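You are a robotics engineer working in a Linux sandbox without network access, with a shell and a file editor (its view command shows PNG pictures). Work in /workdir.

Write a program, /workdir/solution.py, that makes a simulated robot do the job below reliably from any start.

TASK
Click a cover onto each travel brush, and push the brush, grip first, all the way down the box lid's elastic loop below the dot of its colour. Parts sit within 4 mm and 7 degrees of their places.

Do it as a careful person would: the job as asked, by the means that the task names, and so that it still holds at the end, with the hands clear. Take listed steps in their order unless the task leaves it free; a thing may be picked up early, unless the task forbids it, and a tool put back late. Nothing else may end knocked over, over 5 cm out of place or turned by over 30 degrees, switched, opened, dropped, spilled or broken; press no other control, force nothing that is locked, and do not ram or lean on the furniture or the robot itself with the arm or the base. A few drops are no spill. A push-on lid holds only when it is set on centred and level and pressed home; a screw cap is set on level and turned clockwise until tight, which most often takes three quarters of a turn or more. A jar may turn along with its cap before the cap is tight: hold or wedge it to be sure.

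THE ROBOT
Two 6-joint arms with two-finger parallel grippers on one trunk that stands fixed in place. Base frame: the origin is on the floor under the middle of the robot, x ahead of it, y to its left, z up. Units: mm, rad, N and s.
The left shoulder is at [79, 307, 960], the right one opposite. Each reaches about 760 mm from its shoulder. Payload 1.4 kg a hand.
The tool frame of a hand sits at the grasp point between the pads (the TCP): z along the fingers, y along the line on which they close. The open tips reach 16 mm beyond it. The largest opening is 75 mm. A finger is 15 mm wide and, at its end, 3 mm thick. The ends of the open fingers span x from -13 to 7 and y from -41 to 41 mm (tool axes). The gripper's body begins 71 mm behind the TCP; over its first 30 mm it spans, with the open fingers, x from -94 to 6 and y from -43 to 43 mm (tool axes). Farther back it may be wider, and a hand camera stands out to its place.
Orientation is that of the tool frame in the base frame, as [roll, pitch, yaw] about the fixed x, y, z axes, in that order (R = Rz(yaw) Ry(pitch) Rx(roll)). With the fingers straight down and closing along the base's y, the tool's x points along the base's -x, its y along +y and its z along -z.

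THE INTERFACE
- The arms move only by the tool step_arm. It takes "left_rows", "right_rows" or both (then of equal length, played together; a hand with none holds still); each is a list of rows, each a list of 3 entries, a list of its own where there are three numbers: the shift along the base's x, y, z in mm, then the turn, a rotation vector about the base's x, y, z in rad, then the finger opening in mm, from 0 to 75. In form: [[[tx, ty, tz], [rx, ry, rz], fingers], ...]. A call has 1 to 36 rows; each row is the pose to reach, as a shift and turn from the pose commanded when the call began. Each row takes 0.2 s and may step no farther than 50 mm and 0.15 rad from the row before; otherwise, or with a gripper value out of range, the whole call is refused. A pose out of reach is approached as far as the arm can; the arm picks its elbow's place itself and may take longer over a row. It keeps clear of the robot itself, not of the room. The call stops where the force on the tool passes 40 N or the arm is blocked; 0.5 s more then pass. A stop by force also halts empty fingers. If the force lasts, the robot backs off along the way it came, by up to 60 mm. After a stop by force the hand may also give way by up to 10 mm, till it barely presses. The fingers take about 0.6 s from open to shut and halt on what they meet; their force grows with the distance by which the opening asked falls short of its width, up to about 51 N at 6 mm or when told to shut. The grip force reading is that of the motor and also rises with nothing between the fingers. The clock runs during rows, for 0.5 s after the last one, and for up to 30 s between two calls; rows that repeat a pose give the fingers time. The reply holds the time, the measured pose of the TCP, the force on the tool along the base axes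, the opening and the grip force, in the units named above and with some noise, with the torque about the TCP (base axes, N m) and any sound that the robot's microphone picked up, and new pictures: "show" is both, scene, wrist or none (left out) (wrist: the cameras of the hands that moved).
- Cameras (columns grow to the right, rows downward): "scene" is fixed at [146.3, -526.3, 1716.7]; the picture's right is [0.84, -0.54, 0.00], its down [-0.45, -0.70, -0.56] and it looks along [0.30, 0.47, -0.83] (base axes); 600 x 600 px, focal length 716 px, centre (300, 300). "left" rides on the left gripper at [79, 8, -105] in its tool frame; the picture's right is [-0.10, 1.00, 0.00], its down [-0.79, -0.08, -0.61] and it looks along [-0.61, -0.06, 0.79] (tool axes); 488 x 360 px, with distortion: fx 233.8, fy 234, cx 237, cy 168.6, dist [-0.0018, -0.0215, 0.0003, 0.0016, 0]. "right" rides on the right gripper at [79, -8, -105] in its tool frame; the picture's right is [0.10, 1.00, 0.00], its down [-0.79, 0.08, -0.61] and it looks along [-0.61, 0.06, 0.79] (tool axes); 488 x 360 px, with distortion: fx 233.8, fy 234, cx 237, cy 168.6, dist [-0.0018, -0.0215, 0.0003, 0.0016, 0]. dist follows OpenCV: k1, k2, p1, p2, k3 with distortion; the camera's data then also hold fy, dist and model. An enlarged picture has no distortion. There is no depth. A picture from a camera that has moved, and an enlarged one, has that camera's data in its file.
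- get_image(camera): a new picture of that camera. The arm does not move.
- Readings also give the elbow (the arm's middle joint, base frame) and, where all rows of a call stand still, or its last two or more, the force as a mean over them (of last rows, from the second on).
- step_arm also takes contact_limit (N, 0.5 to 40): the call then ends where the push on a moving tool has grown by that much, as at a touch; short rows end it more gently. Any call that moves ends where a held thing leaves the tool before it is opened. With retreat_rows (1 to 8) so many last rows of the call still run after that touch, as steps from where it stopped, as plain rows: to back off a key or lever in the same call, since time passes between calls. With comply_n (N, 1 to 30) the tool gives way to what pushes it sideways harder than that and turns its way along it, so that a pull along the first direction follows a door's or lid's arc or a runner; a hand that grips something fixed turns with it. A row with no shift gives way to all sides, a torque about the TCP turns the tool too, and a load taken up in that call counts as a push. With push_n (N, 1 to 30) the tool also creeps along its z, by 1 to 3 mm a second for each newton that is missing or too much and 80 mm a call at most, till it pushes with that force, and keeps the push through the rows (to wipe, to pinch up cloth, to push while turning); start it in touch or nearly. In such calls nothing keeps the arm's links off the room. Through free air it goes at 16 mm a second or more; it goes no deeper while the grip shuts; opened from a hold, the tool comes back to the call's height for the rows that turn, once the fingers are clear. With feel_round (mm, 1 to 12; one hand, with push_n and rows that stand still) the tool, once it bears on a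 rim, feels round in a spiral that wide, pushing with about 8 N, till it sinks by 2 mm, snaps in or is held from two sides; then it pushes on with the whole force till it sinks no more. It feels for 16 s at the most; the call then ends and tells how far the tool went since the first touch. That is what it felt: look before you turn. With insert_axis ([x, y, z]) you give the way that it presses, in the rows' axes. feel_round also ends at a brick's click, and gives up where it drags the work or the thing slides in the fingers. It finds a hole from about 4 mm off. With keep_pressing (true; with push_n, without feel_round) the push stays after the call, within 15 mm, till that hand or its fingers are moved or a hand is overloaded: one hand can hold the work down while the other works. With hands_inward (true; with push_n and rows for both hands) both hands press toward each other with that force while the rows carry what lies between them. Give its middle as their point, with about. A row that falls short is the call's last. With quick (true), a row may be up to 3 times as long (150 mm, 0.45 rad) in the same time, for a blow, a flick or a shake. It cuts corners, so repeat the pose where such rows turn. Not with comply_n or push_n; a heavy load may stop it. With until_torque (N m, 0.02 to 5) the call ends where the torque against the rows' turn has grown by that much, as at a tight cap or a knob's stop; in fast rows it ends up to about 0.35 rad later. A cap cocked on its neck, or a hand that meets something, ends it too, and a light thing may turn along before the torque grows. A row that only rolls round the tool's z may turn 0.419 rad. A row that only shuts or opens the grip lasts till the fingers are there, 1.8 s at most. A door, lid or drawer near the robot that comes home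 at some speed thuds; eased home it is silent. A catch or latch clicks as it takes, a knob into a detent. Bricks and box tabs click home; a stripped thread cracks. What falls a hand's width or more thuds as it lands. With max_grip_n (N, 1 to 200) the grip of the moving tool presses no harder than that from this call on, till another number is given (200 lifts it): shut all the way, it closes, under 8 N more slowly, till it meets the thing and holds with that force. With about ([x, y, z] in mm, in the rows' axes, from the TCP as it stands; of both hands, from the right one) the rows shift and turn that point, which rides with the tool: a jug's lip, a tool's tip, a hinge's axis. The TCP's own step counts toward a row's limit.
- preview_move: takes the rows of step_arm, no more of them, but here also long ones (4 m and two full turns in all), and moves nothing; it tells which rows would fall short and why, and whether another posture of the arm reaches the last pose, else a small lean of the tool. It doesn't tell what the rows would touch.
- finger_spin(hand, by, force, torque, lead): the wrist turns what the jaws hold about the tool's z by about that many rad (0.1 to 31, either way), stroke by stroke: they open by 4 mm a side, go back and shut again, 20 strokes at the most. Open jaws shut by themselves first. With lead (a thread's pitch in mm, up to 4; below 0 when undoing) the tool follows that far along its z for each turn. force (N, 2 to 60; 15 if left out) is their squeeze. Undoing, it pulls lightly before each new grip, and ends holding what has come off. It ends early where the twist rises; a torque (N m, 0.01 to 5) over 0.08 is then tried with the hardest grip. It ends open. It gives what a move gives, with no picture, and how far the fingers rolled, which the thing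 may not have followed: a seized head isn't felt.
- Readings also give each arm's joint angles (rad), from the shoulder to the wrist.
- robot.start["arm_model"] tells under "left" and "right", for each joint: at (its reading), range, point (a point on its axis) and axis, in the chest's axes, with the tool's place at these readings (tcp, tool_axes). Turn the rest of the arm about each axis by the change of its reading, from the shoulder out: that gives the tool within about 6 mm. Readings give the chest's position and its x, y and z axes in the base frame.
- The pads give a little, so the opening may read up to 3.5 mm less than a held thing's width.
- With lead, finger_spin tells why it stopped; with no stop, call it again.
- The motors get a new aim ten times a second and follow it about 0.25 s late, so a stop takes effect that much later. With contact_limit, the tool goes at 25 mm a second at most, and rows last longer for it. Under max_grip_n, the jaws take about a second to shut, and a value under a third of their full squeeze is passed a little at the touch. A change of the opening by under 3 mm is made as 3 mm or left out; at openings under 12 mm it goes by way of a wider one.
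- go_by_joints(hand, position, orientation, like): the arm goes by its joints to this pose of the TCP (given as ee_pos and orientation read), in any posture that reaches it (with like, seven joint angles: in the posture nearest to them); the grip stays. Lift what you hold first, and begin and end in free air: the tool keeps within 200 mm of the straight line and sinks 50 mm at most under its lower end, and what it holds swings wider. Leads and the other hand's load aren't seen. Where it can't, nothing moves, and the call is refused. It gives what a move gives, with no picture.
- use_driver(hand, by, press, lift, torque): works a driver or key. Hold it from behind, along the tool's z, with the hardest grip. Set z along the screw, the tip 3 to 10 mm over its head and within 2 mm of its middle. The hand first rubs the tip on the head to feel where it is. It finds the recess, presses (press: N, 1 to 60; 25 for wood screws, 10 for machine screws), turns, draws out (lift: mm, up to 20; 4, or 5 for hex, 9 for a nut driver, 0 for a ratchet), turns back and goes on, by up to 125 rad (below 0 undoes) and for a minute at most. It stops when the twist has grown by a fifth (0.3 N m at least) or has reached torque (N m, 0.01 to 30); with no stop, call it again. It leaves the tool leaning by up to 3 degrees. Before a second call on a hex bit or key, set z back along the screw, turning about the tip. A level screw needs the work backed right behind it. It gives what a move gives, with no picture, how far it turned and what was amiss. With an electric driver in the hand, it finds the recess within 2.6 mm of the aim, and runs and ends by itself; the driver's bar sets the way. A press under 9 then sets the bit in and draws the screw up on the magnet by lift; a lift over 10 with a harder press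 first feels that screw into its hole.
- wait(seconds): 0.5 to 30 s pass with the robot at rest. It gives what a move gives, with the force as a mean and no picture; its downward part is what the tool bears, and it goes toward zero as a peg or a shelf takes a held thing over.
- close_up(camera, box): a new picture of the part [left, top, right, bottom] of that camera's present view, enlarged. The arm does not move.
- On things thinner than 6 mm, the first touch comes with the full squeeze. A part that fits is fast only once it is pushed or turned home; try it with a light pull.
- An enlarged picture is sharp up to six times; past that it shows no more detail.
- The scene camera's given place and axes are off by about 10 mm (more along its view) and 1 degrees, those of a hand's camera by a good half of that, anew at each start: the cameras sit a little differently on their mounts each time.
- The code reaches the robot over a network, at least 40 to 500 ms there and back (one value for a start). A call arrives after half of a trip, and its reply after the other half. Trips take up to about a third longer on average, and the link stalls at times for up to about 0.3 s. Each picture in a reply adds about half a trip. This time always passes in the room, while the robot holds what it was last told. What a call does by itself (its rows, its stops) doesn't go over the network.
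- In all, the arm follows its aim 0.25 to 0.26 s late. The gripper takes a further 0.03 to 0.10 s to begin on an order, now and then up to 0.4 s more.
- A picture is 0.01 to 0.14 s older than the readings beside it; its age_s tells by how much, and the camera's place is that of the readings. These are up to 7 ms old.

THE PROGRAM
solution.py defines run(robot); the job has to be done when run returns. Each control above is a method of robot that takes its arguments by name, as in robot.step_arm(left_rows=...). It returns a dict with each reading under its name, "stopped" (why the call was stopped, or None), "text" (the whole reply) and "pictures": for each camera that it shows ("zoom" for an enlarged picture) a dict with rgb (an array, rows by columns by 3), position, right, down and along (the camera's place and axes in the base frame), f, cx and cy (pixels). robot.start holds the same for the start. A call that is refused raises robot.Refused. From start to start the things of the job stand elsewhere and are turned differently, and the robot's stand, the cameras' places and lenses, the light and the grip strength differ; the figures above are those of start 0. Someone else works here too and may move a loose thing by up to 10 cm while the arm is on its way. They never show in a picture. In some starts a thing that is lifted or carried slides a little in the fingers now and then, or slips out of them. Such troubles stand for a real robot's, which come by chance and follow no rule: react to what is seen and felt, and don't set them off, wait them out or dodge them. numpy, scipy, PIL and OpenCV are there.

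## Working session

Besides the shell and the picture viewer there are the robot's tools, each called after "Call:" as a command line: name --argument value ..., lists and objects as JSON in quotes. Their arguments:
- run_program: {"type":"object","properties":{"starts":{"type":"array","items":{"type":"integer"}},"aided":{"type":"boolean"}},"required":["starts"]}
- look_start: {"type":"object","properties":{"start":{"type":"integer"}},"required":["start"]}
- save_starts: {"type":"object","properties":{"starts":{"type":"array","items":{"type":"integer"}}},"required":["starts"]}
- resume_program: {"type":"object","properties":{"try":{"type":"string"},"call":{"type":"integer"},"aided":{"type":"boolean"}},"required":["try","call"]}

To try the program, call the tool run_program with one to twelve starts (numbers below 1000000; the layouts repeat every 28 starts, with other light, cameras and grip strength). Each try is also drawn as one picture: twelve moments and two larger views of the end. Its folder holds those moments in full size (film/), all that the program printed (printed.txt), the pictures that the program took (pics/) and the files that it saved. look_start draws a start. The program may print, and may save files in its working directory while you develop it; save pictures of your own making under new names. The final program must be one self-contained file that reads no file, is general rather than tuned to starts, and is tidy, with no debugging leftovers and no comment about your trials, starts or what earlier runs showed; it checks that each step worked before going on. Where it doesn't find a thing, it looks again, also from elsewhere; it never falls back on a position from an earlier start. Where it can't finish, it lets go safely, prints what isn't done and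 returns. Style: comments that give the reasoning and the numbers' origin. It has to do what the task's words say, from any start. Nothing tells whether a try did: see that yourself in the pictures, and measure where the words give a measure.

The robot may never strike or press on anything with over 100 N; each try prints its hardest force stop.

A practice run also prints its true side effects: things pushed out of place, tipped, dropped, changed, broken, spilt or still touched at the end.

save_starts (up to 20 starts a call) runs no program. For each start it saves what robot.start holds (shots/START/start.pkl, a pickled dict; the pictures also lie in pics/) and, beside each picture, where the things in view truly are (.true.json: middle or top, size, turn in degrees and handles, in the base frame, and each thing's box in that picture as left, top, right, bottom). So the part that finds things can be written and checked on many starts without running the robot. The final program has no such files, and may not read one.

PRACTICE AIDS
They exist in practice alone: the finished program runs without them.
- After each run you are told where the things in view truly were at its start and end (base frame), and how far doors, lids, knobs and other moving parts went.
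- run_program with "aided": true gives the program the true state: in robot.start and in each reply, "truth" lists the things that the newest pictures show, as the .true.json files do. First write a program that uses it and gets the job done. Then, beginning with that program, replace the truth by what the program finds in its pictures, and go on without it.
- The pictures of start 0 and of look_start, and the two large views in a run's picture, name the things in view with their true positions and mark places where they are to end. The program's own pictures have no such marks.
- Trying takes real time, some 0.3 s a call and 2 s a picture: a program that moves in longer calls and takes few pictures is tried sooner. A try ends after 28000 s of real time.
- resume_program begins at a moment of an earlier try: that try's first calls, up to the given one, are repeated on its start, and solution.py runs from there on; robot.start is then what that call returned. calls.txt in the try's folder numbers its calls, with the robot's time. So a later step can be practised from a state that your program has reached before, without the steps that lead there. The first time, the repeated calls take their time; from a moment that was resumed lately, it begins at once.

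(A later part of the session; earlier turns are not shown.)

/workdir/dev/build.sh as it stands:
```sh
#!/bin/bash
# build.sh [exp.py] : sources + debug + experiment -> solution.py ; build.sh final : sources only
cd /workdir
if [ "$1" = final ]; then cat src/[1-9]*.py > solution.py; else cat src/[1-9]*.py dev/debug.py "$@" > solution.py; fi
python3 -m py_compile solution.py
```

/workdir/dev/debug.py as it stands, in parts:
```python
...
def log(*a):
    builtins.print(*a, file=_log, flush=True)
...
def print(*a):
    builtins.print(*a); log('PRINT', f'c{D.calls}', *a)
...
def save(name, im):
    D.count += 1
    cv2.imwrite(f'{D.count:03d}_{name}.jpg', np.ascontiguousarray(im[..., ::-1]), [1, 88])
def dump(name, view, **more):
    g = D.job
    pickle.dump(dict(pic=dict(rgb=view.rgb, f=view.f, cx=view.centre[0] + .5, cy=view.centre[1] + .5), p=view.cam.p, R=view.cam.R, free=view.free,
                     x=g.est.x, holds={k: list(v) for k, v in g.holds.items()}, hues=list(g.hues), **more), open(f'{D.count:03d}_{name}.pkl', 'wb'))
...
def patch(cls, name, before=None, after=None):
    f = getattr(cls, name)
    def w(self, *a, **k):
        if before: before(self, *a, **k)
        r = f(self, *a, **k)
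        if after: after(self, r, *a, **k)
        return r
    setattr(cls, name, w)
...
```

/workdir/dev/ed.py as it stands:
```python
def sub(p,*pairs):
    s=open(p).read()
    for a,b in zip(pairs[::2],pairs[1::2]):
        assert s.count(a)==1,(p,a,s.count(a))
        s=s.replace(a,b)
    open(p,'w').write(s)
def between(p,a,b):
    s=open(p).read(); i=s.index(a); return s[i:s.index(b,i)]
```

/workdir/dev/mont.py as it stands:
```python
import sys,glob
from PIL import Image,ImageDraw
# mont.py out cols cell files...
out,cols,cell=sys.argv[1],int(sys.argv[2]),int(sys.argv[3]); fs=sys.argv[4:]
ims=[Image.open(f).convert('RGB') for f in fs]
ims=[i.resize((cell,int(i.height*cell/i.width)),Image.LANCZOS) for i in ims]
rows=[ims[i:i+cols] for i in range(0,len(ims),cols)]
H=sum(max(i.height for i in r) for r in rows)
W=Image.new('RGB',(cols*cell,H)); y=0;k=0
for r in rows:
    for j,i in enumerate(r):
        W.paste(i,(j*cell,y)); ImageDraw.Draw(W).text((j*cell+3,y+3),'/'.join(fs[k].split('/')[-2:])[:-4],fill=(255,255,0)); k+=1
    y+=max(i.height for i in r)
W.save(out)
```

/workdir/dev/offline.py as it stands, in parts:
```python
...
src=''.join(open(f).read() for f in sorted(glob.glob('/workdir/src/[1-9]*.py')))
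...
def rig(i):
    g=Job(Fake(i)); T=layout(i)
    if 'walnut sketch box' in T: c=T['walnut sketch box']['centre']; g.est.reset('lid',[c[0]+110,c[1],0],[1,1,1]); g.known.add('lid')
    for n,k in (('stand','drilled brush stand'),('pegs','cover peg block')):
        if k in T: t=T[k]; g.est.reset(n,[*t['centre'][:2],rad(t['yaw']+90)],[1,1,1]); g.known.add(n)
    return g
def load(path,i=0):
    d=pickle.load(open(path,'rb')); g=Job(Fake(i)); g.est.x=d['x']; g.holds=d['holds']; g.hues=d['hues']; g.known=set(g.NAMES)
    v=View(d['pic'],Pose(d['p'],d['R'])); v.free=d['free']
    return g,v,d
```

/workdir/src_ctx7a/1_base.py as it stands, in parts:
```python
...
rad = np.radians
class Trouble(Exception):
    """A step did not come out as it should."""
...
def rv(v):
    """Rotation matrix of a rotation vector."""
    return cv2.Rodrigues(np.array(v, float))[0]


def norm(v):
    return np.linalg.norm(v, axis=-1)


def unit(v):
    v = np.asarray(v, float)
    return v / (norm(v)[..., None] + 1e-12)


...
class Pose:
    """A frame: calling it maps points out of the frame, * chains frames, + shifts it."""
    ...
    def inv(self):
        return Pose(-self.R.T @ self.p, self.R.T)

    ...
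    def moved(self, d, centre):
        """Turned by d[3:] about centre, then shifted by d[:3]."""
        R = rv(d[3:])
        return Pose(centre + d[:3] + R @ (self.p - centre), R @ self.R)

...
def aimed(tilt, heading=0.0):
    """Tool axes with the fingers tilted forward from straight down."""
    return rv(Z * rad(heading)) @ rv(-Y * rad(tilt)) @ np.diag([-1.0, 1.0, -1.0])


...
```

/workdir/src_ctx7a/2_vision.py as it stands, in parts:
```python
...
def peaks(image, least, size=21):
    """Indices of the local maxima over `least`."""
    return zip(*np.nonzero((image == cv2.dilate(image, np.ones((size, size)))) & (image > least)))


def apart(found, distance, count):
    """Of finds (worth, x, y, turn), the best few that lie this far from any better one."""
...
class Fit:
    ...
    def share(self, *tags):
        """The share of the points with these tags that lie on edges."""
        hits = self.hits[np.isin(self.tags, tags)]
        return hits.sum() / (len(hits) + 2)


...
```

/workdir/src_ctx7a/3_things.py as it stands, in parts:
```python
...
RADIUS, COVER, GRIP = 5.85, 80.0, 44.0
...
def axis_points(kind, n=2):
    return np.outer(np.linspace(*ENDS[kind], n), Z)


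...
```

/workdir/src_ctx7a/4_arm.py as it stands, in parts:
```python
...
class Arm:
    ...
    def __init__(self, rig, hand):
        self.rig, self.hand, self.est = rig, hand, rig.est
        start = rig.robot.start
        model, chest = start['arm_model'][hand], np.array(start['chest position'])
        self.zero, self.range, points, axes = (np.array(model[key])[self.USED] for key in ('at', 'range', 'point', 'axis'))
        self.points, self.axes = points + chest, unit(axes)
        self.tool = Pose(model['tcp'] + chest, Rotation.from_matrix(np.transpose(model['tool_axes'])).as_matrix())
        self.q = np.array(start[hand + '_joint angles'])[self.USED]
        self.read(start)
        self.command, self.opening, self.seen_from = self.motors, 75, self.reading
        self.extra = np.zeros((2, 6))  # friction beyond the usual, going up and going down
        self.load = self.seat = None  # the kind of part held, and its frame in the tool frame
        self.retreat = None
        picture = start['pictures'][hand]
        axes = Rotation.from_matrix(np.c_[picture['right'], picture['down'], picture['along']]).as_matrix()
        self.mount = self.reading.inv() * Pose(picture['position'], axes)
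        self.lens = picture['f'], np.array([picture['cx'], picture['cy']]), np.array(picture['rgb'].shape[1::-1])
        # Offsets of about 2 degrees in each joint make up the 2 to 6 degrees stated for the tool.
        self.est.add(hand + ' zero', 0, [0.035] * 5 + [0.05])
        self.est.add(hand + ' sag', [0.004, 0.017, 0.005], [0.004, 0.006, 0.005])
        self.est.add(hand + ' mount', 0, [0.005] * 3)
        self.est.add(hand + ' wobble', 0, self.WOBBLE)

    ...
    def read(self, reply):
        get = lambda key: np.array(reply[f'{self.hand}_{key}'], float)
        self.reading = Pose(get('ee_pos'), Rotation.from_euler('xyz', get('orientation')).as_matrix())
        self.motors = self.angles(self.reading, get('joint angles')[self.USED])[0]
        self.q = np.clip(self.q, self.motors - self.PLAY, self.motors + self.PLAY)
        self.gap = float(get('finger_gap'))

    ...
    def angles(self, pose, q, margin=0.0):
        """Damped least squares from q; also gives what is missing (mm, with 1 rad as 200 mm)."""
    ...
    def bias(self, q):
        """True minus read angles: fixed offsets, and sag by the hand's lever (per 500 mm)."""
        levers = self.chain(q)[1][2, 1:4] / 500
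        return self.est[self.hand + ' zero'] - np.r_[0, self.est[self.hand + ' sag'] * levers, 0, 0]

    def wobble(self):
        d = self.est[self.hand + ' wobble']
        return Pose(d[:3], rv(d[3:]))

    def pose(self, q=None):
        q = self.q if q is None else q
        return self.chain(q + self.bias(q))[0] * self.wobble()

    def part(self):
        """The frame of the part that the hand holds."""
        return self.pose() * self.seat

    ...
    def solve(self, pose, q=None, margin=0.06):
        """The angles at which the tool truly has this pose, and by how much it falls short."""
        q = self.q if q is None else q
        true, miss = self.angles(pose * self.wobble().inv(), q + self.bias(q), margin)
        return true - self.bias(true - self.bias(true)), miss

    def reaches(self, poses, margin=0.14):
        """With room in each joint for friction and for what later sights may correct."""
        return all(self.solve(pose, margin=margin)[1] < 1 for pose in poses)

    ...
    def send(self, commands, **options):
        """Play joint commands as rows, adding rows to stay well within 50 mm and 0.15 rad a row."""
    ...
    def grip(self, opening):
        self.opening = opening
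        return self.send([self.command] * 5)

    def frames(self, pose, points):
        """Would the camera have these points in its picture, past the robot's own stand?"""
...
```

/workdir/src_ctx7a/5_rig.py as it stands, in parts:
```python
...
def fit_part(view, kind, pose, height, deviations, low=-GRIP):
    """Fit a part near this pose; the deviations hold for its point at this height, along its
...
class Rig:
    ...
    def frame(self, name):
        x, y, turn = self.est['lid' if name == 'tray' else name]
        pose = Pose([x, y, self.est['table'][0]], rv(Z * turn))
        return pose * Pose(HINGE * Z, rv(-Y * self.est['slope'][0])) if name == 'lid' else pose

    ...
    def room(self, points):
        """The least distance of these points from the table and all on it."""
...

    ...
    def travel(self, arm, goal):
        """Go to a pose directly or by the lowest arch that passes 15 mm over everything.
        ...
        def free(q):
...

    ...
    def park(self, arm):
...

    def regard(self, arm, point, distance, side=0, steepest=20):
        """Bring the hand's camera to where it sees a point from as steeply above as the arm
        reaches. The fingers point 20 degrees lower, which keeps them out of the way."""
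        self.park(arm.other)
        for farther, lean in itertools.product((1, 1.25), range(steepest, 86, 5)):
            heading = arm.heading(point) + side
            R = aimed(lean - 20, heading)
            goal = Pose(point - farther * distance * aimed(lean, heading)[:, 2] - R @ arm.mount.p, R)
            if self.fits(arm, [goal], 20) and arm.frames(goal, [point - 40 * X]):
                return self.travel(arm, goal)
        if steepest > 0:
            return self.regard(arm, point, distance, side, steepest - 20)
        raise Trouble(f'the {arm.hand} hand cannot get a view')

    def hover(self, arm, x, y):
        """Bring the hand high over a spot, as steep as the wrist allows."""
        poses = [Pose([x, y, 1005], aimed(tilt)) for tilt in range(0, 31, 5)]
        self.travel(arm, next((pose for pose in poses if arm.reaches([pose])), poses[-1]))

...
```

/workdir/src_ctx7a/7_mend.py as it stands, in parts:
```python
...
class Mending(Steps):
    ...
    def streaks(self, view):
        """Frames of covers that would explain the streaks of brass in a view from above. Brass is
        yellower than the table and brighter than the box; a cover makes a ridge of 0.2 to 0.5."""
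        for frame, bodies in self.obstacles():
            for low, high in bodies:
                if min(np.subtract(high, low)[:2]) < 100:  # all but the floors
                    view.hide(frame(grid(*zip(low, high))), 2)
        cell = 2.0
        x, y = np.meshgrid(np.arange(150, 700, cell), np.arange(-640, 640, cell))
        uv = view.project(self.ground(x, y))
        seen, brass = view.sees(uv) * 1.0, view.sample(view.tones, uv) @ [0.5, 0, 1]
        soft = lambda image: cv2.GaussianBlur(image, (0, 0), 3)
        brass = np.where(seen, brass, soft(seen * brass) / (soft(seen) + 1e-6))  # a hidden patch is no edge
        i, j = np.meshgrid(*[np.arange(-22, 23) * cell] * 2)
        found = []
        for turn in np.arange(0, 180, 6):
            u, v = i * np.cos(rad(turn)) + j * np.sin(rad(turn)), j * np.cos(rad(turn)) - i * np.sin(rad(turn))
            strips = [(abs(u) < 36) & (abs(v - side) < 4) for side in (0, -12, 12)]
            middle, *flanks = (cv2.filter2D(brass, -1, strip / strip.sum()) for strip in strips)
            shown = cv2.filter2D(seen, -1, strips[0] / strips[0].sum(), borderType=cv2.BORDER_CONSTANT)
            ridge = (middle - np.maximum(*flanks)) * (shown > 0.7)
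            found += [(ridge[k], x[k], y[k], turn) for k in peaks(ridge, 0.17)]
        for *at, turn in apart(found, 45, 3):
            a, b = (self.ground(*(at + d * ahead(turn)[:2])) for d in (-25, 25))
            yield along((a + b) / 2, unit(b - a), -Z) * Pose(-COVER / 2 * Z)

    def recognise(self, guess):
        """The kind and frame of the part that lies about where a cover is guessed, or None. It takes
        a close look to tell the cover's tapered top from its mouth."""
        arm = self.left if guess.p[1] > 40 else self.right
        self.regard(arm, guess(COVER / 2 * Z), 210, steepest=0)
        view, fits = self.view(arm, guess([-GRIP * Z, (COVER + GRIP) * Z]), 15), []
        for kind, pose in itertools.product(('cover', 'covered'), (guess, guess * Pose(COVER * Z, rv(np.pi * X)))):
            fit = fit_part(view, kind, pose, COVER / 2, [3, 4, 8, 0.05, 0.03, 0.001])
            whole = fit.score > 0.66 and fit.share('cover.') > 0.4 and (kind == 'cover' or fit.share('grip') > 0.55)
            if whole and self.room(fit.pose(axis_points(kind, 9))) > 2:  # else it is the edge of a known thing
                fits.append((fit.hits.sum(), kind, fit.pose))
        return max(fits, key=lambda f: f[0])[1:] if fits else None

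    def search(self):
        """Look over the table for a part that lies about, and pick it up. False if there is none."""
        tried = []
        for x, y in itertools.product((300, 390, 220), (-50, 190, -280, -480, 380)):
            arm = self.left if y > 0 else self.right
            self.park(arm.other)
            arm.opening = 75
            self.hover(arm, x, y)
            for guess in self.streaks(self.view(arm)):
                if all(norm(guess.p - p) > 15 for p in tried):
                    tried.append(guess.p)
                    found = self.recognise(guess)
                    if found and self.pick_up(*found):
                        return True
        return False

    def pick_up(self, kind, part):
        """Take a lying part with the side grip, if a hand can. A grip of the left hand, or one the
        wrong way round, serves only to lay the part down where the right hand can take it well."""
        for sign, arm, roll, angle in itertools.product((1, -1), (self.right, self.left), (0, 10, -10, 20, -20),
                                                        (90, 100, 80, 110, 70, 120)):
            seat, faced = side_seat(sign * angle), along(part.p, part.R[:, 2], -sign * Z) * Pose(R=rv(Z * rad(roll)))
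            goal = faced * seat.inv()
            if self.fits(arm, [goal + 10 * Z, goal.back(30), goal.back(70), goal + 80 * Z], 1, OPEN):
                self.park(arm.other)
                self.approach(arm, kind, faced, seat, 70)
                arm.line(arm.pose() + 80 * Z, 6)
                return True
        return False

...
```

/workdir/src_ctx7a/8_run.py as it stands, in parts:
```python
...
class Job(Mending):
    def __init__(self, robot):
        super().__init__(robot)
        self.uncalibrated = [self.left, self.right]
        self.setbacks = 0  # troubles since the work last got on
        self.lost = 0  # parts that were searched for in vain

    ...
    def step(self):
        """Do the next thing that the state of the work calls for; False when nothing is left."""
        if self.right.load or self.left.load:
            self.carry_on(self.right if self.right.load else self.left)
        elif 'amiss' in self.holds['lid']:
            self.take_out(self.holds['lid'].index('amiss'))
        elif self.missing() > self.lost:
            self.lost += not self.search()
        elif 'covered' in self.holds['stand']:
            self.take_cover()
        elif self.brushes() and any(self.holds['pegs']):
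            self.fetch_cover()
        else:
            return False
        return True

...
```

```bash
cd /workdir && cat dev/offline.py dev/ed.py; ls runs/030_start6 | sed -n '1,400p' | grep -E "^11[0-9]"; python3 dev/mont.py /tmp/m.png 2 640 runs/030_start6/111_wide.jpg runs/030_start6/115_covered.jpg $(ls runs/030_start1/*_wide.jpg | sed -n '2p;4p')
```

```text
import glob,pickle,json,sys
src=''.join(open(f).read() for f in sorted(glob.glob('/workdir/src/[1-9]*.py')))
exec(src)
np.set_printoptions(precision=2,suppress=True,linewidth=200)
class Fake:
    Refused=KeyError
    def __init__(s,i): s.start=pickle.load(open(f'/workdir/shots/{i}/start.pkl','rb'))
def layout(i):
    T={}
    for c in ('scene','left','right'):
        t=json.load(open(f'/workdir/shots/{i}/pics/000_{c}.true.json'))
        for x in (t if isinstance(t,list) else t['things']): T[x['name']]=x
    return T
def rig(i):
    g=Job(Fake(i)); T=layout(i)
    if 'walnut sketch box' in T: c=T['walnut sketch box']['centre']; g.est.reset('lid',[c[0]+110,c[1],0],[1,1,1]); g.known.add('lid')
    for n,k in (('stand','drilled brush stand'),('pegs','cover peg block')):
        if k in T: t=T[k]; g.est.reset(n,[*t['centre'][:2],rad(t['yaw']+90)],[1,1,1]); g.known.add(n)
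    return g
def load(path,i=0):
    d=pickle.load(open(path,'rb')); g=Job(Fake(i)); g.est.x=d['x']; g.holds=d['holds']; g.hues=d['hues']; g.known=set(g.NAMES)
    v=View(d['pic'],Pose(d['p'],d['R'])); v.free=d['free']
    return g,v,d
def sub(p,*pairs):
    s=open(p).read()
    for a,b in zip(pairs[::2],pairs[1::2]):
        assert s.count(a)==1,(p,a,s.count(a))
        s=s.replace(a,b)
    open(p,'w').write(s)
def between(p,a,b):
    s=open(p).read(); i=s.index(a); return s[i:s.index(b,i)]
110_lid.jpg
110_stock_lid.pkl
111_wide.jpg
111_wide.pkl
112_cover.jpg
113_cover.jpg
113_cover.pkl
114_covered.jpg
114_covered.pkl
115_covered.jpg
116_wide.jpg
116_wide.pkl
117_trouble.jpg
118_trouble_left.jpg
119_trouble_right.jpg
```

View /tmp/m.png

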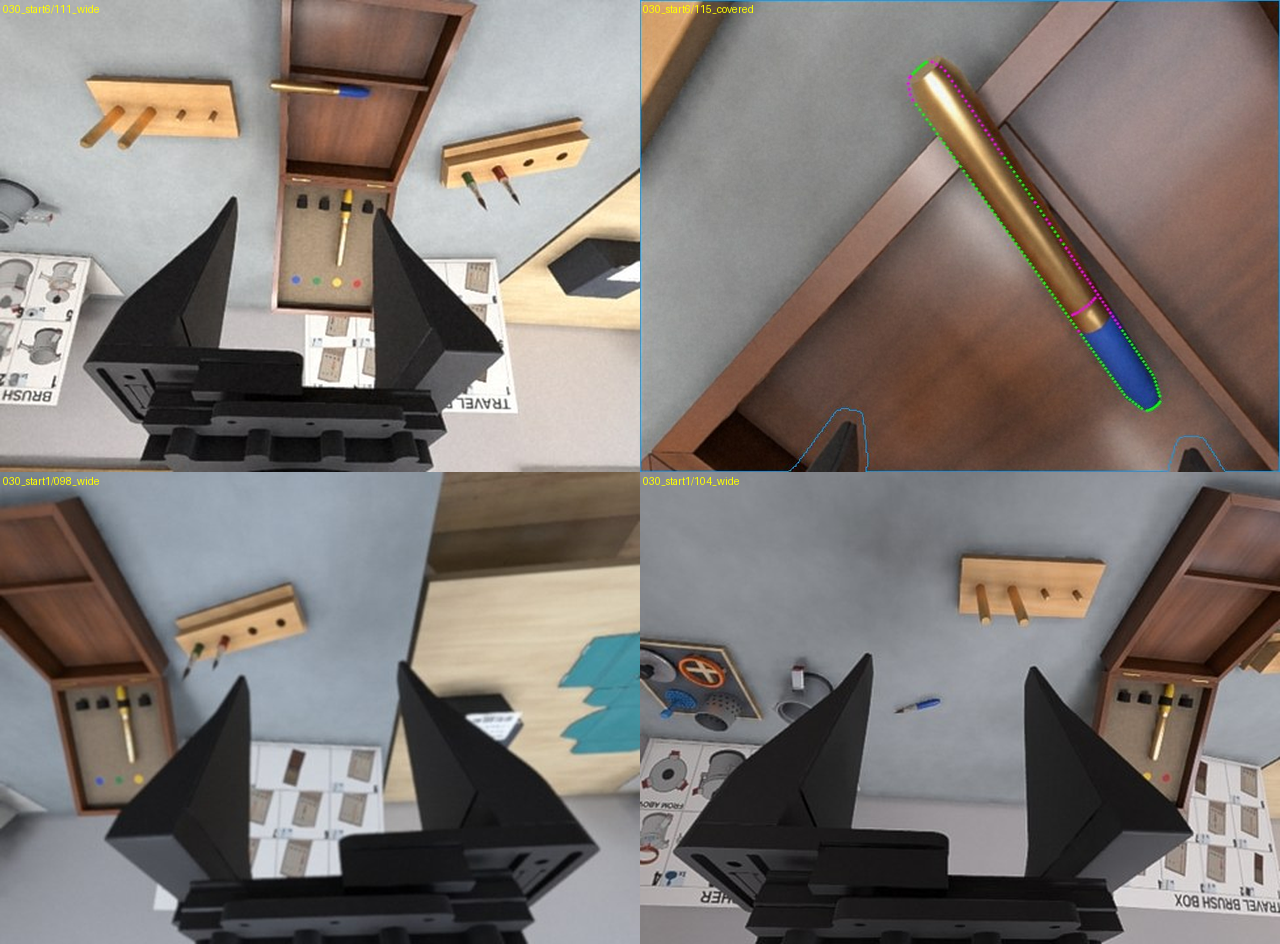

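```bash
cd /workdir && cat > /tmp/p1.py <<'E'
exec(open('dev/ed.py').read())
sub('src/4_arm.py',
"""        self.read(start)
        self.command, self.opening,""",
"""        self.read(start)
        self.home, self.command, self.opening,""",
"self.seen_from = self.motors, 75, self.reading", "self.seen_from = self.q, self.motors, 75, self.reading",
"""        q = self.q if q is None else q
        true, miss = self.angles(pose * self.wobble().inv(), q + self.bias(q), margin)
        return""",
"""        for seed in (self.q if q is None else q, self.home):  # from a stretched arm, the search may stick
            true, miss = self.angles(pose * self.wobble().inv(), seed + self.bias(seed), margin)
            if miss < 1 or q is not None:
                break
        return""")
E
python3 - <<'E'
exec(open('/workdir/dev/offline.py').read())
# why did the solver stick?
import re
g=rig(6)
a=g.left
calls=open('/workdir/runs/030_start6/printed.txt').read()[:300]
print(a.range, a.q)
g,v,d=load('/workdir/runs/030_start6/114_covered.pkl',6)
guess=Pose(d['pp'],d['pR'])
print(guess.p,guess.R)
g.right.q=g.right.q
import time
for flip in (0,1):
  for pitch in (0,0.35,-0.35):
    p=guess*Pose(COVER*Z,rv(np.pi*X)) if flip else guess
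    mid=p(COVER/2*Z)
    ray=unit(v.cam.p-mid)
    p=p.moved(np.r_[ray*60*abs(pitch)/ray[2],p.R[:,1]*pitch],mid)
    for kind in ('cover','covered'):
        t=time.time();f=fit_part(v,kind,p,COVER/2,[5,4,8,0.05,0.05,0.001])
        print(flip,pitch,kind,'%.2f'%f.score,'%.2f %.2f'%(f.share('cover.'),f.share('grip')),f.pose(40*Z),f.pose.R[:,2],'room %.1f'%g.room(f.pose(axis_points(kind,9))),'%.1fs'%(time.time()-t))
E
ls runs/030_start6/ | tail -8; python3 - <<'E'
import json,glob
fs=sorted(glob.glob('/workdir/runs/030_start6/pics/*'))[-4:]
print(fs)
E
```

```text
[[-2.58  3.02]
 [-1.54  2.06]
 [ 0.03  3.05]
 [-1.54  1.54]
 [ 0.03  3.11]
 [-2.06  2.06]] [0.7  0.15 1.55 1.42 1.55 0.69]
[334.   -90.   752.68] [[ 0. -1.  0.]
 [ 0.  0.  1.]
 [-1.  0.  0.]]
0 0 cover 0.57 0.50 0.00 [323.55 -50.84 752.5 ] [0.1  1.   0.01] room -4.4 0.1s
0 0 covered 0.47 0.04 0.40 [324.83 -34.75 755.33] [0.09 1.   0.01] room 2.2 0.1s
0 0.35 cover 0.29 0.26 0.00 [313.59 -56.77 772.86] [-0.07  0.93 -0.35] room -2.3 0.1s
0 0.35 covered 0.21 0.09 0.05 [327.77 -28.19 770.46] [ 0.02  0.94 -0.34] room 7.9 0.1s
0 -0.35 cover 0.59 0.57 0.00 [321.24 -57.45 771.01] [0.06 0.94 0.34] room 0.1 0.1s
0 -0.35 covered 0.45 0.55 0.38 [322.73 -32.87 780.64] [0.06 0.94 0.35] room -2.8 0.1s
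1 0 cover 0.46 0.33 0.00 [314.65 -58.64 752.94] [ 0.01 -1.    0.  ] room -2.4 0.1s
1 0 covered 0.63 0.67 0.76 [323.23 -57.36 749.04] [-0.1  -1.    0.02] room -3.5 0.1s
1 0.35 cover 0.59 0.67 0.00 [320.76 -59.15 774.37] [-0.06 -0.94 -0.34] room -1.7 0.1s
1 0.35 covered 0.51 0.68 0.33 [320.76 -59.03 774.41] [-0.06 -0.94 -0.33] room -3.2 0.1s
1 -0.35 cover 0.38 0.42 0.00 [314.62 -57.01 773.7 ] [ 0.04 -0.94  0.34] room 0.1 0.1s
1 -0.35 covered 0.37 0.71 0.15 [315.27 -57.31 771.77] [ 0.03 -0.93  0.37] room -0.3 0.1s
140_trouble_right.jpg
calls.txt
film
film.png
log.txt
pics
printed.txt
solution.py
['/workdir/runs/030_start6/pics/431_zoom.json', '/workdir/runs/030_start6/pics/431_zoom.png', '/workdir/runs/030_start6/pics/432_zoom.json', '/workdir/runs/030_start6/pics/432_zoom.png']
```

```bash
cd /workdir && python3 - <<'E'
exec(open('/workdir/dev/offline.py').read())
g,v,d=load('/workdir/runs/030_start6/114_covered.pkl',6)
guess=Pose(d['pp'],d['pR'])
import time
for flip in (0,1):
  for pitch in (0,0.35,-0.35):
    p=guess*Pose(COVER*Z,rv(np.pi*X)) if flip else guess
    mid=p(COVER/2*Z)
    ray=unit(v.cam.p-mid)
    p=p.moved(np.r_[ray*60*abs(pitch)/ray[2],p.R[:,1]*pitch],mid)
    for kind in ('cover','covered'):
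        t=time.time();f=fit_part(v,kind,p,COVER/2,[8,4,8,0.1,0.1,0.001])
        f=fit_part(v,kind,f.pose,COVER/2,[5,2,4,0.03,0.06,0.001])
        print(flip,pitch,kind,'%.2f'%f.score,'%.2f %.2f'%(f.share('cover.'),f.share('grip')),f.pose(40*Z),f.pose.R[:,2],'room %.1f'%g.room(f.pose(axis_points(kind,9))),'%.1fs'%(time.time()-t))
E
python3 - <<'E'
exec(open('/workdir/dev/offline.py').read())
g=rig(6); a=g.left
import json
j=json.load(open('/workdir/runs/030_start6/pics/432_zoom.json')); print(j.keys())
# reproduce: go to the far view pose, then solve the park pose
g.travel=lambda arm,goal:(setattr(arm,'q',arm.solve(goal)[0]),print('goal',goal.p,arm.q))
g.park=lambda arm:None
a.q=a.solve(Pose([300,190,1005],aimed(10)))[0]
g.regard(a,np.array([684,636,747.]),210,steepest=0)
print(a.solve(g.PARK['left']))
for dq in (-0.1,-0.2,-0.3,-0.5):
    q=a.q.copy();q[2]=3.05+dq;print(q,a.solve(g.PARK['left'],q))
E
```

```text
0 0 cover 0.56 0.57 0.00 [324.18 -49.16 747.39] [ 0.1  1.  -0. ] room -2.8 0.3s
0 0 covered 0.60 0.78 0.62 [327.04 -15.9  751.07] [0.1  1.   0.01] room -1.2 0.4s
0 0.35 cover 0.62 0.41 0.00 [324.23 -21.76 776.12] [ 0.12  0.95 -0.28] room 8.6 0.3s
0 0.35 covered 0.78 0.77 0.84 [325.4  -15.67 769.99] [ 0.12  0.91 -0.39] room 7.6 0.4s
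0 -0.35 cover 0.61 0.73 0.00 [320.9  -58.19 773.7 ] [0.07 0.95 0.31] room -0.9 0.3s
0 -0.35 covered 0.57 0.60 0.55 [324.12 -27.88 770.6 ] [0.04 0.86 0.5 ] room -12.5 0.4s
1 0 cover 0.57 0.62 0.00 [323.16 -57.29 749.69] [-0.1  -0.99  0.01] room -0.9 0.3s
1 0 covered 0.65 0.68 0.75 [323.07 -57.21 750.57] [-0.1  -0.99  0.05] room -3.7 0.4s
1 0.35 cover 0.60 0.69 0.00 [320.72 -58.64 775.29] [-0.07 -0.95 -0.3 ] room -1.4 0.3s
1 0.35 covered 0.48 0.73 0.31 [319.91 -58.66 775.73] [-0.11 -0.94 -0.32] room -3.6 0.4s
1 -0.35 cover 0.85 0.90 0.00 [320.08 -55.83 785.37] [-0.12 -0.92  0.38] room 8.4 0.3s
1 -0.35 covered 0.86 0.83 0.85 [320.11 -55.83 784.59] [-0.12 -0.92  0.36] room 7.2 0.4s
dict_keys(['position', 'right', 'down', 'along', 'f', 'cx', 'cy', 'age_s'])
goal [635.07 600.55 817.04] [-0.48  1.16  0.82  0.36  1.58  0.01]
(array([-0.36, -0.12,  1.8 ,  1.37,  1.56, -0.18]), np.float64(9.893732835444677e-06))
[-0.48  1.16  2.95  0.36  1.58  0.01] (array([-0.36, -0.12,  1.8 ,  1.37,  1.56, -0.18]), np.float64(2.0641799967982198e-05))
[-0.48  1.16  2.85  0.36  1.58  0.01] (array([-0.36, -0.12,  1.8 ,  1.37,  1.56, -0.18]), np.float64(6.574502547441052e-06))
[-0.48  1.16  2.75  0.36  1.58  0.01] (array([-0.36, -0.12,  1.8 ,  1.37,  1.56, -0.18]), np.float64(3.544953569643312e-06))
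[-0.48  1.16  2.55  0.36  1.58  0.01] (array([-0.36, -0.12,  1.8 ,  1.37,  1.56, -0.18]), np.float64(8.301774035007417e-05))
```

```bash
cd /workdir && python3 - <<'E'
exec(open('/workdir/dev/offline.py').read())
import glob
g,v,d=load('/workdir/runs/030_start6/116_wide.pkl',6); a=g.left
print(a.est['left zero'])
g.travel=lambda arm,goal:(setattr(arm,'q',arm.solve(goal)[0]),print('goal',goal.p,arm.q))
g.park=lambda arm:None
a.q=a.solve(Pose([300,190,1005],aimed(10)))[0]
g.regard(a,np.array([684,636,747.]),210,steepest=0)
print(a.solve(g.PARK['left']))
for e in (0.03,0.1,0.2,0.3,0.5):
    q=a.q.copy();q[2]=e;print(q,a.solve(g.PARK['left'],q))
for f in sorted(glob.glob('/workdir/runs/030_start6/pics/*.json'))[-50:-30]:
    j=json.load(open(f));print(f[-14:],np.array(j['position']),np.array(j['along']))
E
python3 dev/mont.py /tmp/m.png 3 420 runs/030_start6/117_trouble.jpg runs/030_start6/118_trouble_left.jpg runs/030_start6/116_wide.jpg
```

```text
[-0.    0.01 -0.02 -0.01 -0.03  0.03]
goal [635.07 600.55 817.04] [-0.48  1.15  0.84  0.37  1.62 -0.02]
(array([-0.35, -0.13,  1.83,  1.38,  1.59, -0.21]), np.float64(1.0614226129219572e-05))
[-0.48  1.15  0.03  0.37  1.62 -0.02] (array([-0.4 ,  1.99,  0.11,  1.48,  1.6 , -0.19]), np.float64(466.88886021918256))
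[-0.48  1.15  0.1   0.37  1.62 -0.02] (array([-0.4 ,  1.99,  0.11,  1.48,  1.6 , -0.19]), np.float64(466.8858220767484))
[-0.48  1.15  0.2   0.37  1.62 -0.02] (array([-0.4 ,  1.99,  0.11,  1.48,  1.6 , -0.19]), np.float64(466.8834367884793))
[-0.48  1.15  0.3   0.37  1.62 -0.02] (array([-0.35, -0.13,  1.83,  1.38,  1.59, -0.21]), np.float64(1.4515583242739958e-05))
[-0.48  1.15  0.5   0.37  1.62 -0.02] (array([-0.35, -0.13,  1.83,  1.38,  1.59, -0.21]), np.float64(0.00012447485611248281))
/304_zoom.json [307.3  90.4 947.7] [ 0.52  0.85 -0.11]
/320_zoom.json [ 258.8  267.7 1012.6] [ 0.81 -0.23 -0.55]
/322_zoom.json [287.  261.2 964. ] [ 0.81 -0.23 -0.54]
/323_zoom.json [287.  261.2 964. ] [ 0.81 -0.23 -0.54]
/330_zoom.json [300.4 262.4 935.5] [ 0.8  -0.23 -0.55]
/336_zoom.json [ 300.4  262.8 1009.1] [ 0.81 -0.23 -0.55]
/337_zoom.json [ 300.4  262.8 1009.1] [ 0.81 -0.23 -0.55]
/338_zoom.json [ 300.4  262.9 1009.1] [ 0.81 -0.23 -0.55]
/340_zoom.json [ 239.5  283.1 1013.4] [ 0.83 -0.15 -0.54]
/341_zoom.json [ 239.5  283.1 1013.4] [ 0.83 -0.15 -0.54]
/343_zoom.json [ 266.9  285.6 1000. ] [ 0.82 -0.15 -0.55]
/344_zoom.json [ 267.   285.6 1000.1] [ 0.82 -0.15 -0.55]
/363_zoom.json [ 282.5  286.5 1055.2] [ 0.82 -0.16 -0.55]
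/364_zoom.json [ 282.5  286.5 1055.2] [ 0.82 -0.16 -0.55]
/365_zoom.json [ 282.5  286.5 1055.2] [ 0.82 -0.16 -0.55]
/367_zoom.json [ 286.9  117.7 1069.3] [ 0.48 -0.77 -0.43]
/371_zoom.json [ 257.  -713.3 1378.6] [ 0.12  0.79 -0.6 ]
/372_zoom.json [ 286.8  118.1 1069.3] [ 0.48 -0.77 -0.43]
/373_zoom.json [ 211.7 -320.2 1106.2] [ 0.68  0.03 -0.73]
/378_zoom.json [ 199.3  283.  1012.1] [ 0.86 -0.2  -0.47]
```

View /tmp/m.png

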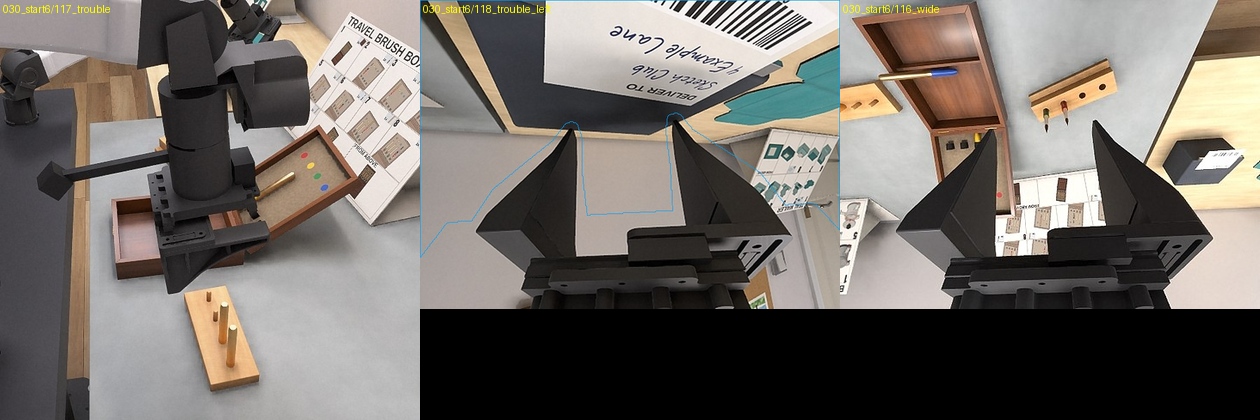

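```bash
cd /workdir && cat > /tmp/p1.py <<'E'
exec(open('dev/ed.py').read())
sub('src/4_arm.py',
"""        self.command, self.opening, self.seen_from = self.motors, 75, self.reading
""",
"""        self.home = self.command = self.motors
        self.opening, self.seen_from = 75, self.reading
""",
"""        q = self.q if q is None else q
        true, miss = self.angles(pose * self.wobble().inv(), q + self.bias(q), margin)
""",
"""        seed = self.q if q is None else q
        true, miss = self.angles(pose * self.wobble().inv(), seed + self.bias(seed), margin)
        if miss > 20 and q is None:  # begun from a stretched arm, the search can stick at a joint's limit
            return self.solve(pose, self.home, margin)
""")
sub('src/5_rig.py',
between('src/5_rig.py', "    def regard(", "    def hover("),
'''    def vantage(self, arm, point, distance, side=0, steepest=20):
        """A pose in which the hand's camera sees a point from as steeply above as the arm reaches,
        or None. The fingers point 20 degrees lower, which keeps them out of the way."""
        heading = arm.heading(point) + side
        for farther, lean in itertools.product((1, 1.25), range(steepest, 86, 5)):
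            R = aimed(lean - 20, heading)
            pose = Pose(point - farther * distance * aimed(lean, heading)[:, 2] - R @ arm.mount.p, R)
            if self.fits(arm, [pose], 20) and arm.frames(pose, [point - 40 * X]):
                return pose
        return self.vantage(arm, point, distance, side, steepest - 20) if steepest > 0 else None

    def regard(self, arm, *wish):
        """Bring the hand to a vantage, with the other one out of the way."""
        self.park(arm.other)
        pose = self.vantage(arm, *wish)
        if not pose:
            raise Trouble(f'the {arm.hand} hand cannot get a view')
        self.travel(arm, pose)

''')
sub('src/7_mend.py',
"""        cell = 2.0
        x, y = np.meshgrid(np.arange(150, 700, cell), np.arange(-640, 640, cell))
""",
"""        # The table ends 275 before the hinge, and the gear of other jobs begins 480 to either side.
        cell, hinge = 2.0, self.frame('tray').p
        x, y = np.meshgrid(hinge[0] + np.arange(-255, 120, cell), hinge[1] + np.arange(-420, 420, cell))
""",
between('src/7_mend.py', "    def recognise(", "    def pick_up("),
'''    def recognise(self, guess):
        """The kind and frame of the part that lies about where a cover is guessed, or None. It takes
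        a close look to tell the cover's tapered top from its mouth. A part with one end up on the
        box's wall or on a block slopes by about 20 degrees, and its middle is 20 mm higher."""
        arm, middle = self.left if guess.p[1] > 40 else self.right, guess(COVER / 2 * Z)
        if not self.vantage(arm, middle, 210, 0, 0):
            return None
        self.regard(arm, middle, 210, 0, 0)
        view, fits = self.view(arm, guess([-GRIP * Z, (COVER + GRIP) * Z]), 15), []
        ray, ways = view.cam.p - middle, (guess, guess * Pose(COVER * Z, rv(np.pi * X)))
        for kind, pose, slope in itertools.product(('cover', 'covered'), ways, (0, 20, -20)):
            pose = pose.moved(np.r_[ray / ray[2] * abs(slope), pose.R[:, 1] * rad(slope)], middle)
            for deviations in ([8, 4, 8, 0.1, 0.1, 0.001], [5, 2, 4, 0.03, 0.06, 0.001]):
                fit = fit_part(view, kind, pose, COVER / 2, deviations)
                pose = fit.pose
            whole = fit.score > 0.66 and fit.share('cover.') > 0.4 and (kind == 'cover' or fit.share('grip') > 0.55)
            if whole and self.room(pose(axis_points(kind, 9))) > 2:  # else it is the edge of a known thing
                fits.append((fit.hits.sum(), kind, pose))
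        return max(fits, key=lambda f: f[0])[1:] if fits else None

    def search(self):
        """Look over the table for a part that lies about, and pick it up. False if there is none."""
        tried = []
        for x, y in itertools.product((300, 390, 220), self.est['lid'][1] + [-40, 200, -270]):
            arm = self.left if y > 0 else self.right
            self.park(arm.other)
            arm.opening = 75
            self.hover(arm, x, y)
            for guess in self.streaks(self.view(arm)):
                if all(norm(guess.p - p) > 15 for p in tried):
                    tried.append(guess.p)
                    found = self.recognise(guess)
                    if found and self.pick_up(*found):
                        return True
        return False

''')
sub('src/8_run.py',
"            self.lost += not self.search()\n",
"            self.lost += self.setbacks >= 5 or not self.search()\n",
"# parts that were searched for in vain", "# parts that could not be found or picked up")
E
python3 /tmp/p1.py && python3 - <<'E'
exec(open('/workdir/dev/offline.py').read())
import glob
for f in sorted(glob.glob('/workdir/runs/0[23]*/*_wide.pkl')):
    if f.split('/')[3][:3] not in ('029','030'): continue
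    g,v,d=load(f)
    r=[p(40*Z).round(0) for p in g.streaks(v)]
    if r: print(f[14:],*r)
# hover spots reachable in all layouts?
for i in range(28):
    g=rig(i)
    if 'lid' not in g.known: print(i,'no box'); continue
    bad=[]
    for x,y in itertools.product((300,390,220),g.est['lid'][1]+[-40,200,-270]):
        arm=g.left if y>0 else g.right
        if arm.solve(Pose([x,y,1005],aimed(30)))[1]>3 and not any(arm.reaches([Pose([x,y,1005],aimed(t))]) for t in range(0,31,5)): bad.append((x,y))
    print(i,g.est['lid'][:2],bad)
E
```

```text
029_start1/098_wide.pkl [ 340. -147.  755.]
029_start1/107_wide.pkl [ 404. -141.  755.]
029_start20/103_wide.pkl [ 337. -115.  756.]
029_start20/114_wide.pkl [333. -77. 756.]
029_start20/142_wide.pkl [ 443. -267.  750.]
029_start3/099_wide.pkl [372. -26. 751.]
029_start3/100_wide.pkl [368. -52. 751.]
029_start3/111_wide.pkl [502. -12. 751.]
029_start3/175_wide.pkl [ 517. -208.  745.]
029_start3/177_wide.pkl [ 523. -200.  745.]
029_start6/110_wide.pkl [ 341. -133.  747.]
029_start6/123_wide.pkl [ 341. -135.  747.]
029_start6/136_wide.pkl [ 341. -135.  747.]
029_start6/149_wide.pkl [ 339. -135.  747.]
029_start6/162_wide.pkl [ 341. -135.  747.]
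029_start6/175_wide.pkl [ 339. -135.  747.]
029_start6/188_wide.pkl [ 339. -135.  747.]
029_start6/201_wide.pkl [ 337. -137.  747.]
0 [ 550. -140.] []
1 [ 450. -140.] []
2 [400.  10.] []
3 [550. -40.] []
4 [500.  10.] []
5 [450.  10.] []
6 [450.  10.] []
7 [ 450. -140.] []
8 [550. -90.] []
9 [450.  10.] []
10 [450.  60.] []
11 [ 400. -140.] []
12 [550. -90.] []
13 [500.  10.] []
14 [500. -40.] []
15 [500.  10.] []
16 [450. -40.] []
17 [400. -90.] []
18 [550. -40.] []
19 [450.  10.] []
20 [400. -90.] []
21 [450.  10.] []
22 [500. -40.] []
23 [500.  10.] []
24 [500.  10.] []
25 [550.  10.] []
26 [550.  10.] []
27 [600. -90.] []
```

```bash
cd /workdir && python3 - <<'E'
exec(open('/workdir/dev/offline.py').read().replace("exec(src)","exec(src.replace('peaks(ridge, 0.17)]','peaks(ridge, 0.1)]').replace('        for *at, turn in apart(found, 45, 3)','        print(np.round(sorted(found,reverse=True)[:4],2))\\n        for *at, turn in apart(found, 45, 3)'))"))
for f in ('030_start6/111','030_start6/116','030_start1/098'):
    g,v,d=load(f'/workdir/runs/{f}_wide.pkl')
    print(f,g.frame('tray').p,[p(40*Z).round(0) for p in g.streaks(v)])
    cv2.imwrite(f'/tmp/f_{f[-3:]}.png',(v.rgb[...,::-1]*(0.4+0.6*v.free[...,None])).astype(np.uint8))
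E
python3 dev/mont.py /tmp/m.png 2 640 /tmp/f_111.png /tmp/f_116.png
```

```text
[[  0.15 333.29 -48.75  90.  ]
 [  0.14 337.29 -42.75  78.  ]
 [  0.14 333.29 -50.75  84.  ]
 [  0.12 333.29 -50.75  96.  ]]
030_start6/111 [452.29   3.25 740.83] [array([333., -49., 753.])]
[]
030_start6/116 [452.29   3.25 740.83] []
[]
030_start1/098 [ 454.58 -143.08  742.49] []
```

View /tmp/m.png

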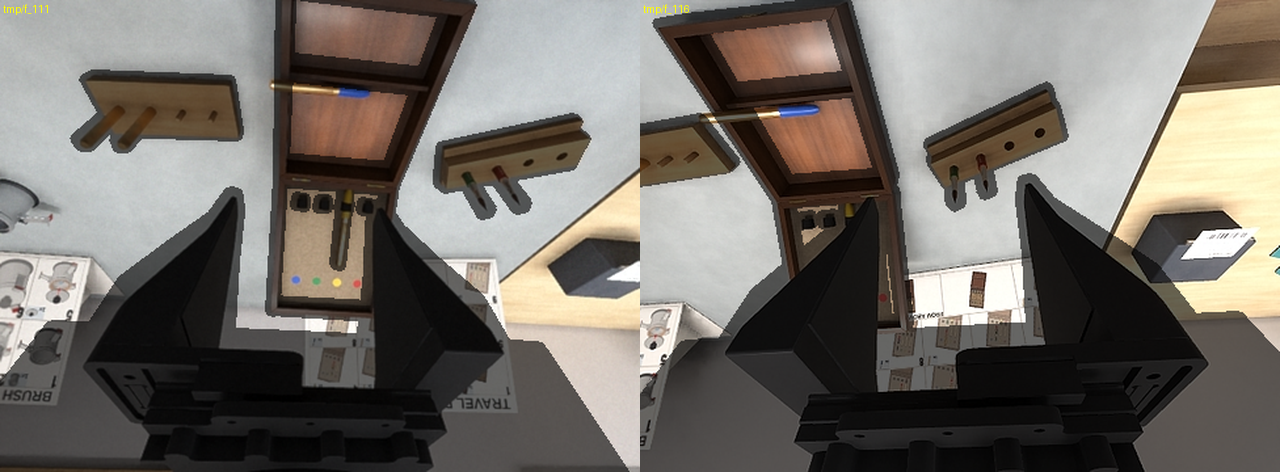

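```bash
cd /workdir && sed -i 's/peaks(ridge, 0.17)/peaks(ridge, 0.11)/; s/a cover makes a ridge of 0.2 to 0.5\./a cover makes a ridge of 0.15 to 0.5./' src/7_mend.py && python3 - <<'E'
exec(open('/workdir/dev/offline.py').read())
import glob
n=0
for f in sorted(glob.glob('/workdir/runs/0[23]*/*_wide.pkl')):
    if f.split('/')[3][:3] not in ('029','030'): continue
    g,v,d=load(f); n+=1
    r=[p(40*Z).round(0) for p in g.streaks(v)]
    if r: print(f[14:],*r)
print(n)
E
cat > dev/e11.py <<'E'
# injected troubles: low drops
N = {}
def nth(name):
    N[name] = N.get(name, 0) + 1; return N[name]
def drop(arm):
    log('## drop', arm.hand, arm.load, arm.part().p.round(0)); arm.grip(20); arm.send([arm.command] * 5); arm.opening = 0; raise Trouble('injected slip')
def b_set(g, arm):
    if arm is g.right and nth('set') == 1:
        at = g.frame('tray')([-90, -30, 70]); g.travel(arm, arm.pose() + (at - arm.part().p)); drop(arm)
patch(Job, 'set_cover', before=b_set)
def b_push(g, k):
    if nth('push') == 2:
        arm = g.right; at = g.frame('tray')([-80, -55, 80]); g.travel(arm, Pose(at, rv(-Z * 1.2) @ rv(Y * np.pi / 2)) * arm.seat.inv()); drop(arm)
patch(Job, 'push_in', before=b_push)
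patch(Job, 'recognise', after=lambda s, r, g: log('## guess', g(40 * Z).round(0), r and (r[0], r[1](40 * Z).round(0), r[1].R[:, 2].round(2))))
patch(Job, 'pick_up', after=lambda s, r, *a: log('## pick_up', r))
patch(Job, 'streaks', before=lambda s, view: (save('wide', view.rgb), dump('wide', view)))
E
dev/build.sh dev/e11.py
```

```text
029_start1/098_wide.pkl [ 340. -147.  755.]
029_start1/107_wide.pkl [ 404. -141.  755.]
029_start20/103_wide.pkl [ 337. -115.  756.]
029_start20/114_wide.pkl [333. -77. 756.]
029_start20/142_wide.pkl [ 443. -267.  750.]
029_start3/099_wide.pkl [372. -26. 751.]
029_start3/100_wide.pkl [368. -52. 751.]
029_start3/111_wide.pkl [502. -12. 751.]
029_start3/150_wide.pkl [ 519. -208.  745.]
029_start3/151_wide.pkl [ 543. -222.  745.]
029_start3/152_wide.pkl [ 529. -202.  745.]
029_start3/168_wide.pkl [ 525. -208.  745.]
029_start3/169_wide.pkl [ 529. -222.  745.]
029_start3/170_wide.pkl [ 535. -202.  745.]
029_start3/175_wide.pkl [ 517. -208.  745.]
029_start3/176_wide.pkl [ 521. -222.  745.]
029_start3/177_wide.pkl [ 523. -200.  745.]
029_start6/110_wide.pkl [ 341. -133.  747.]
029_start6/123_wide.pkl [ 341. -135.  747.]
029_start6/136_wide.pkl [ 341. -135.  747.]
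029_start6/149_wide.pkl [ 339. -135.  747.] [ 387. -125.  747.]
029_start6/162_wide.pkl [ 341. -135.  747.]
029_start6/175_wide.pkl [ 339. -135.  747.] [ 383. -123.  747.]
029_start6/188_wide.pkl [ 339. -135.  747.] [ 383. -123.  747.]
029_start6/201_wide.pkl [ 337. -137.  747.] [ 381. -125.  747.]
030_start3/210_wide.pkl [ 520. -165.  745.]
030_start3/249_wide.pkl [ 508. -151.  745.]
030_start6/111_wide.pkl [333. -49. 753.]
138
```

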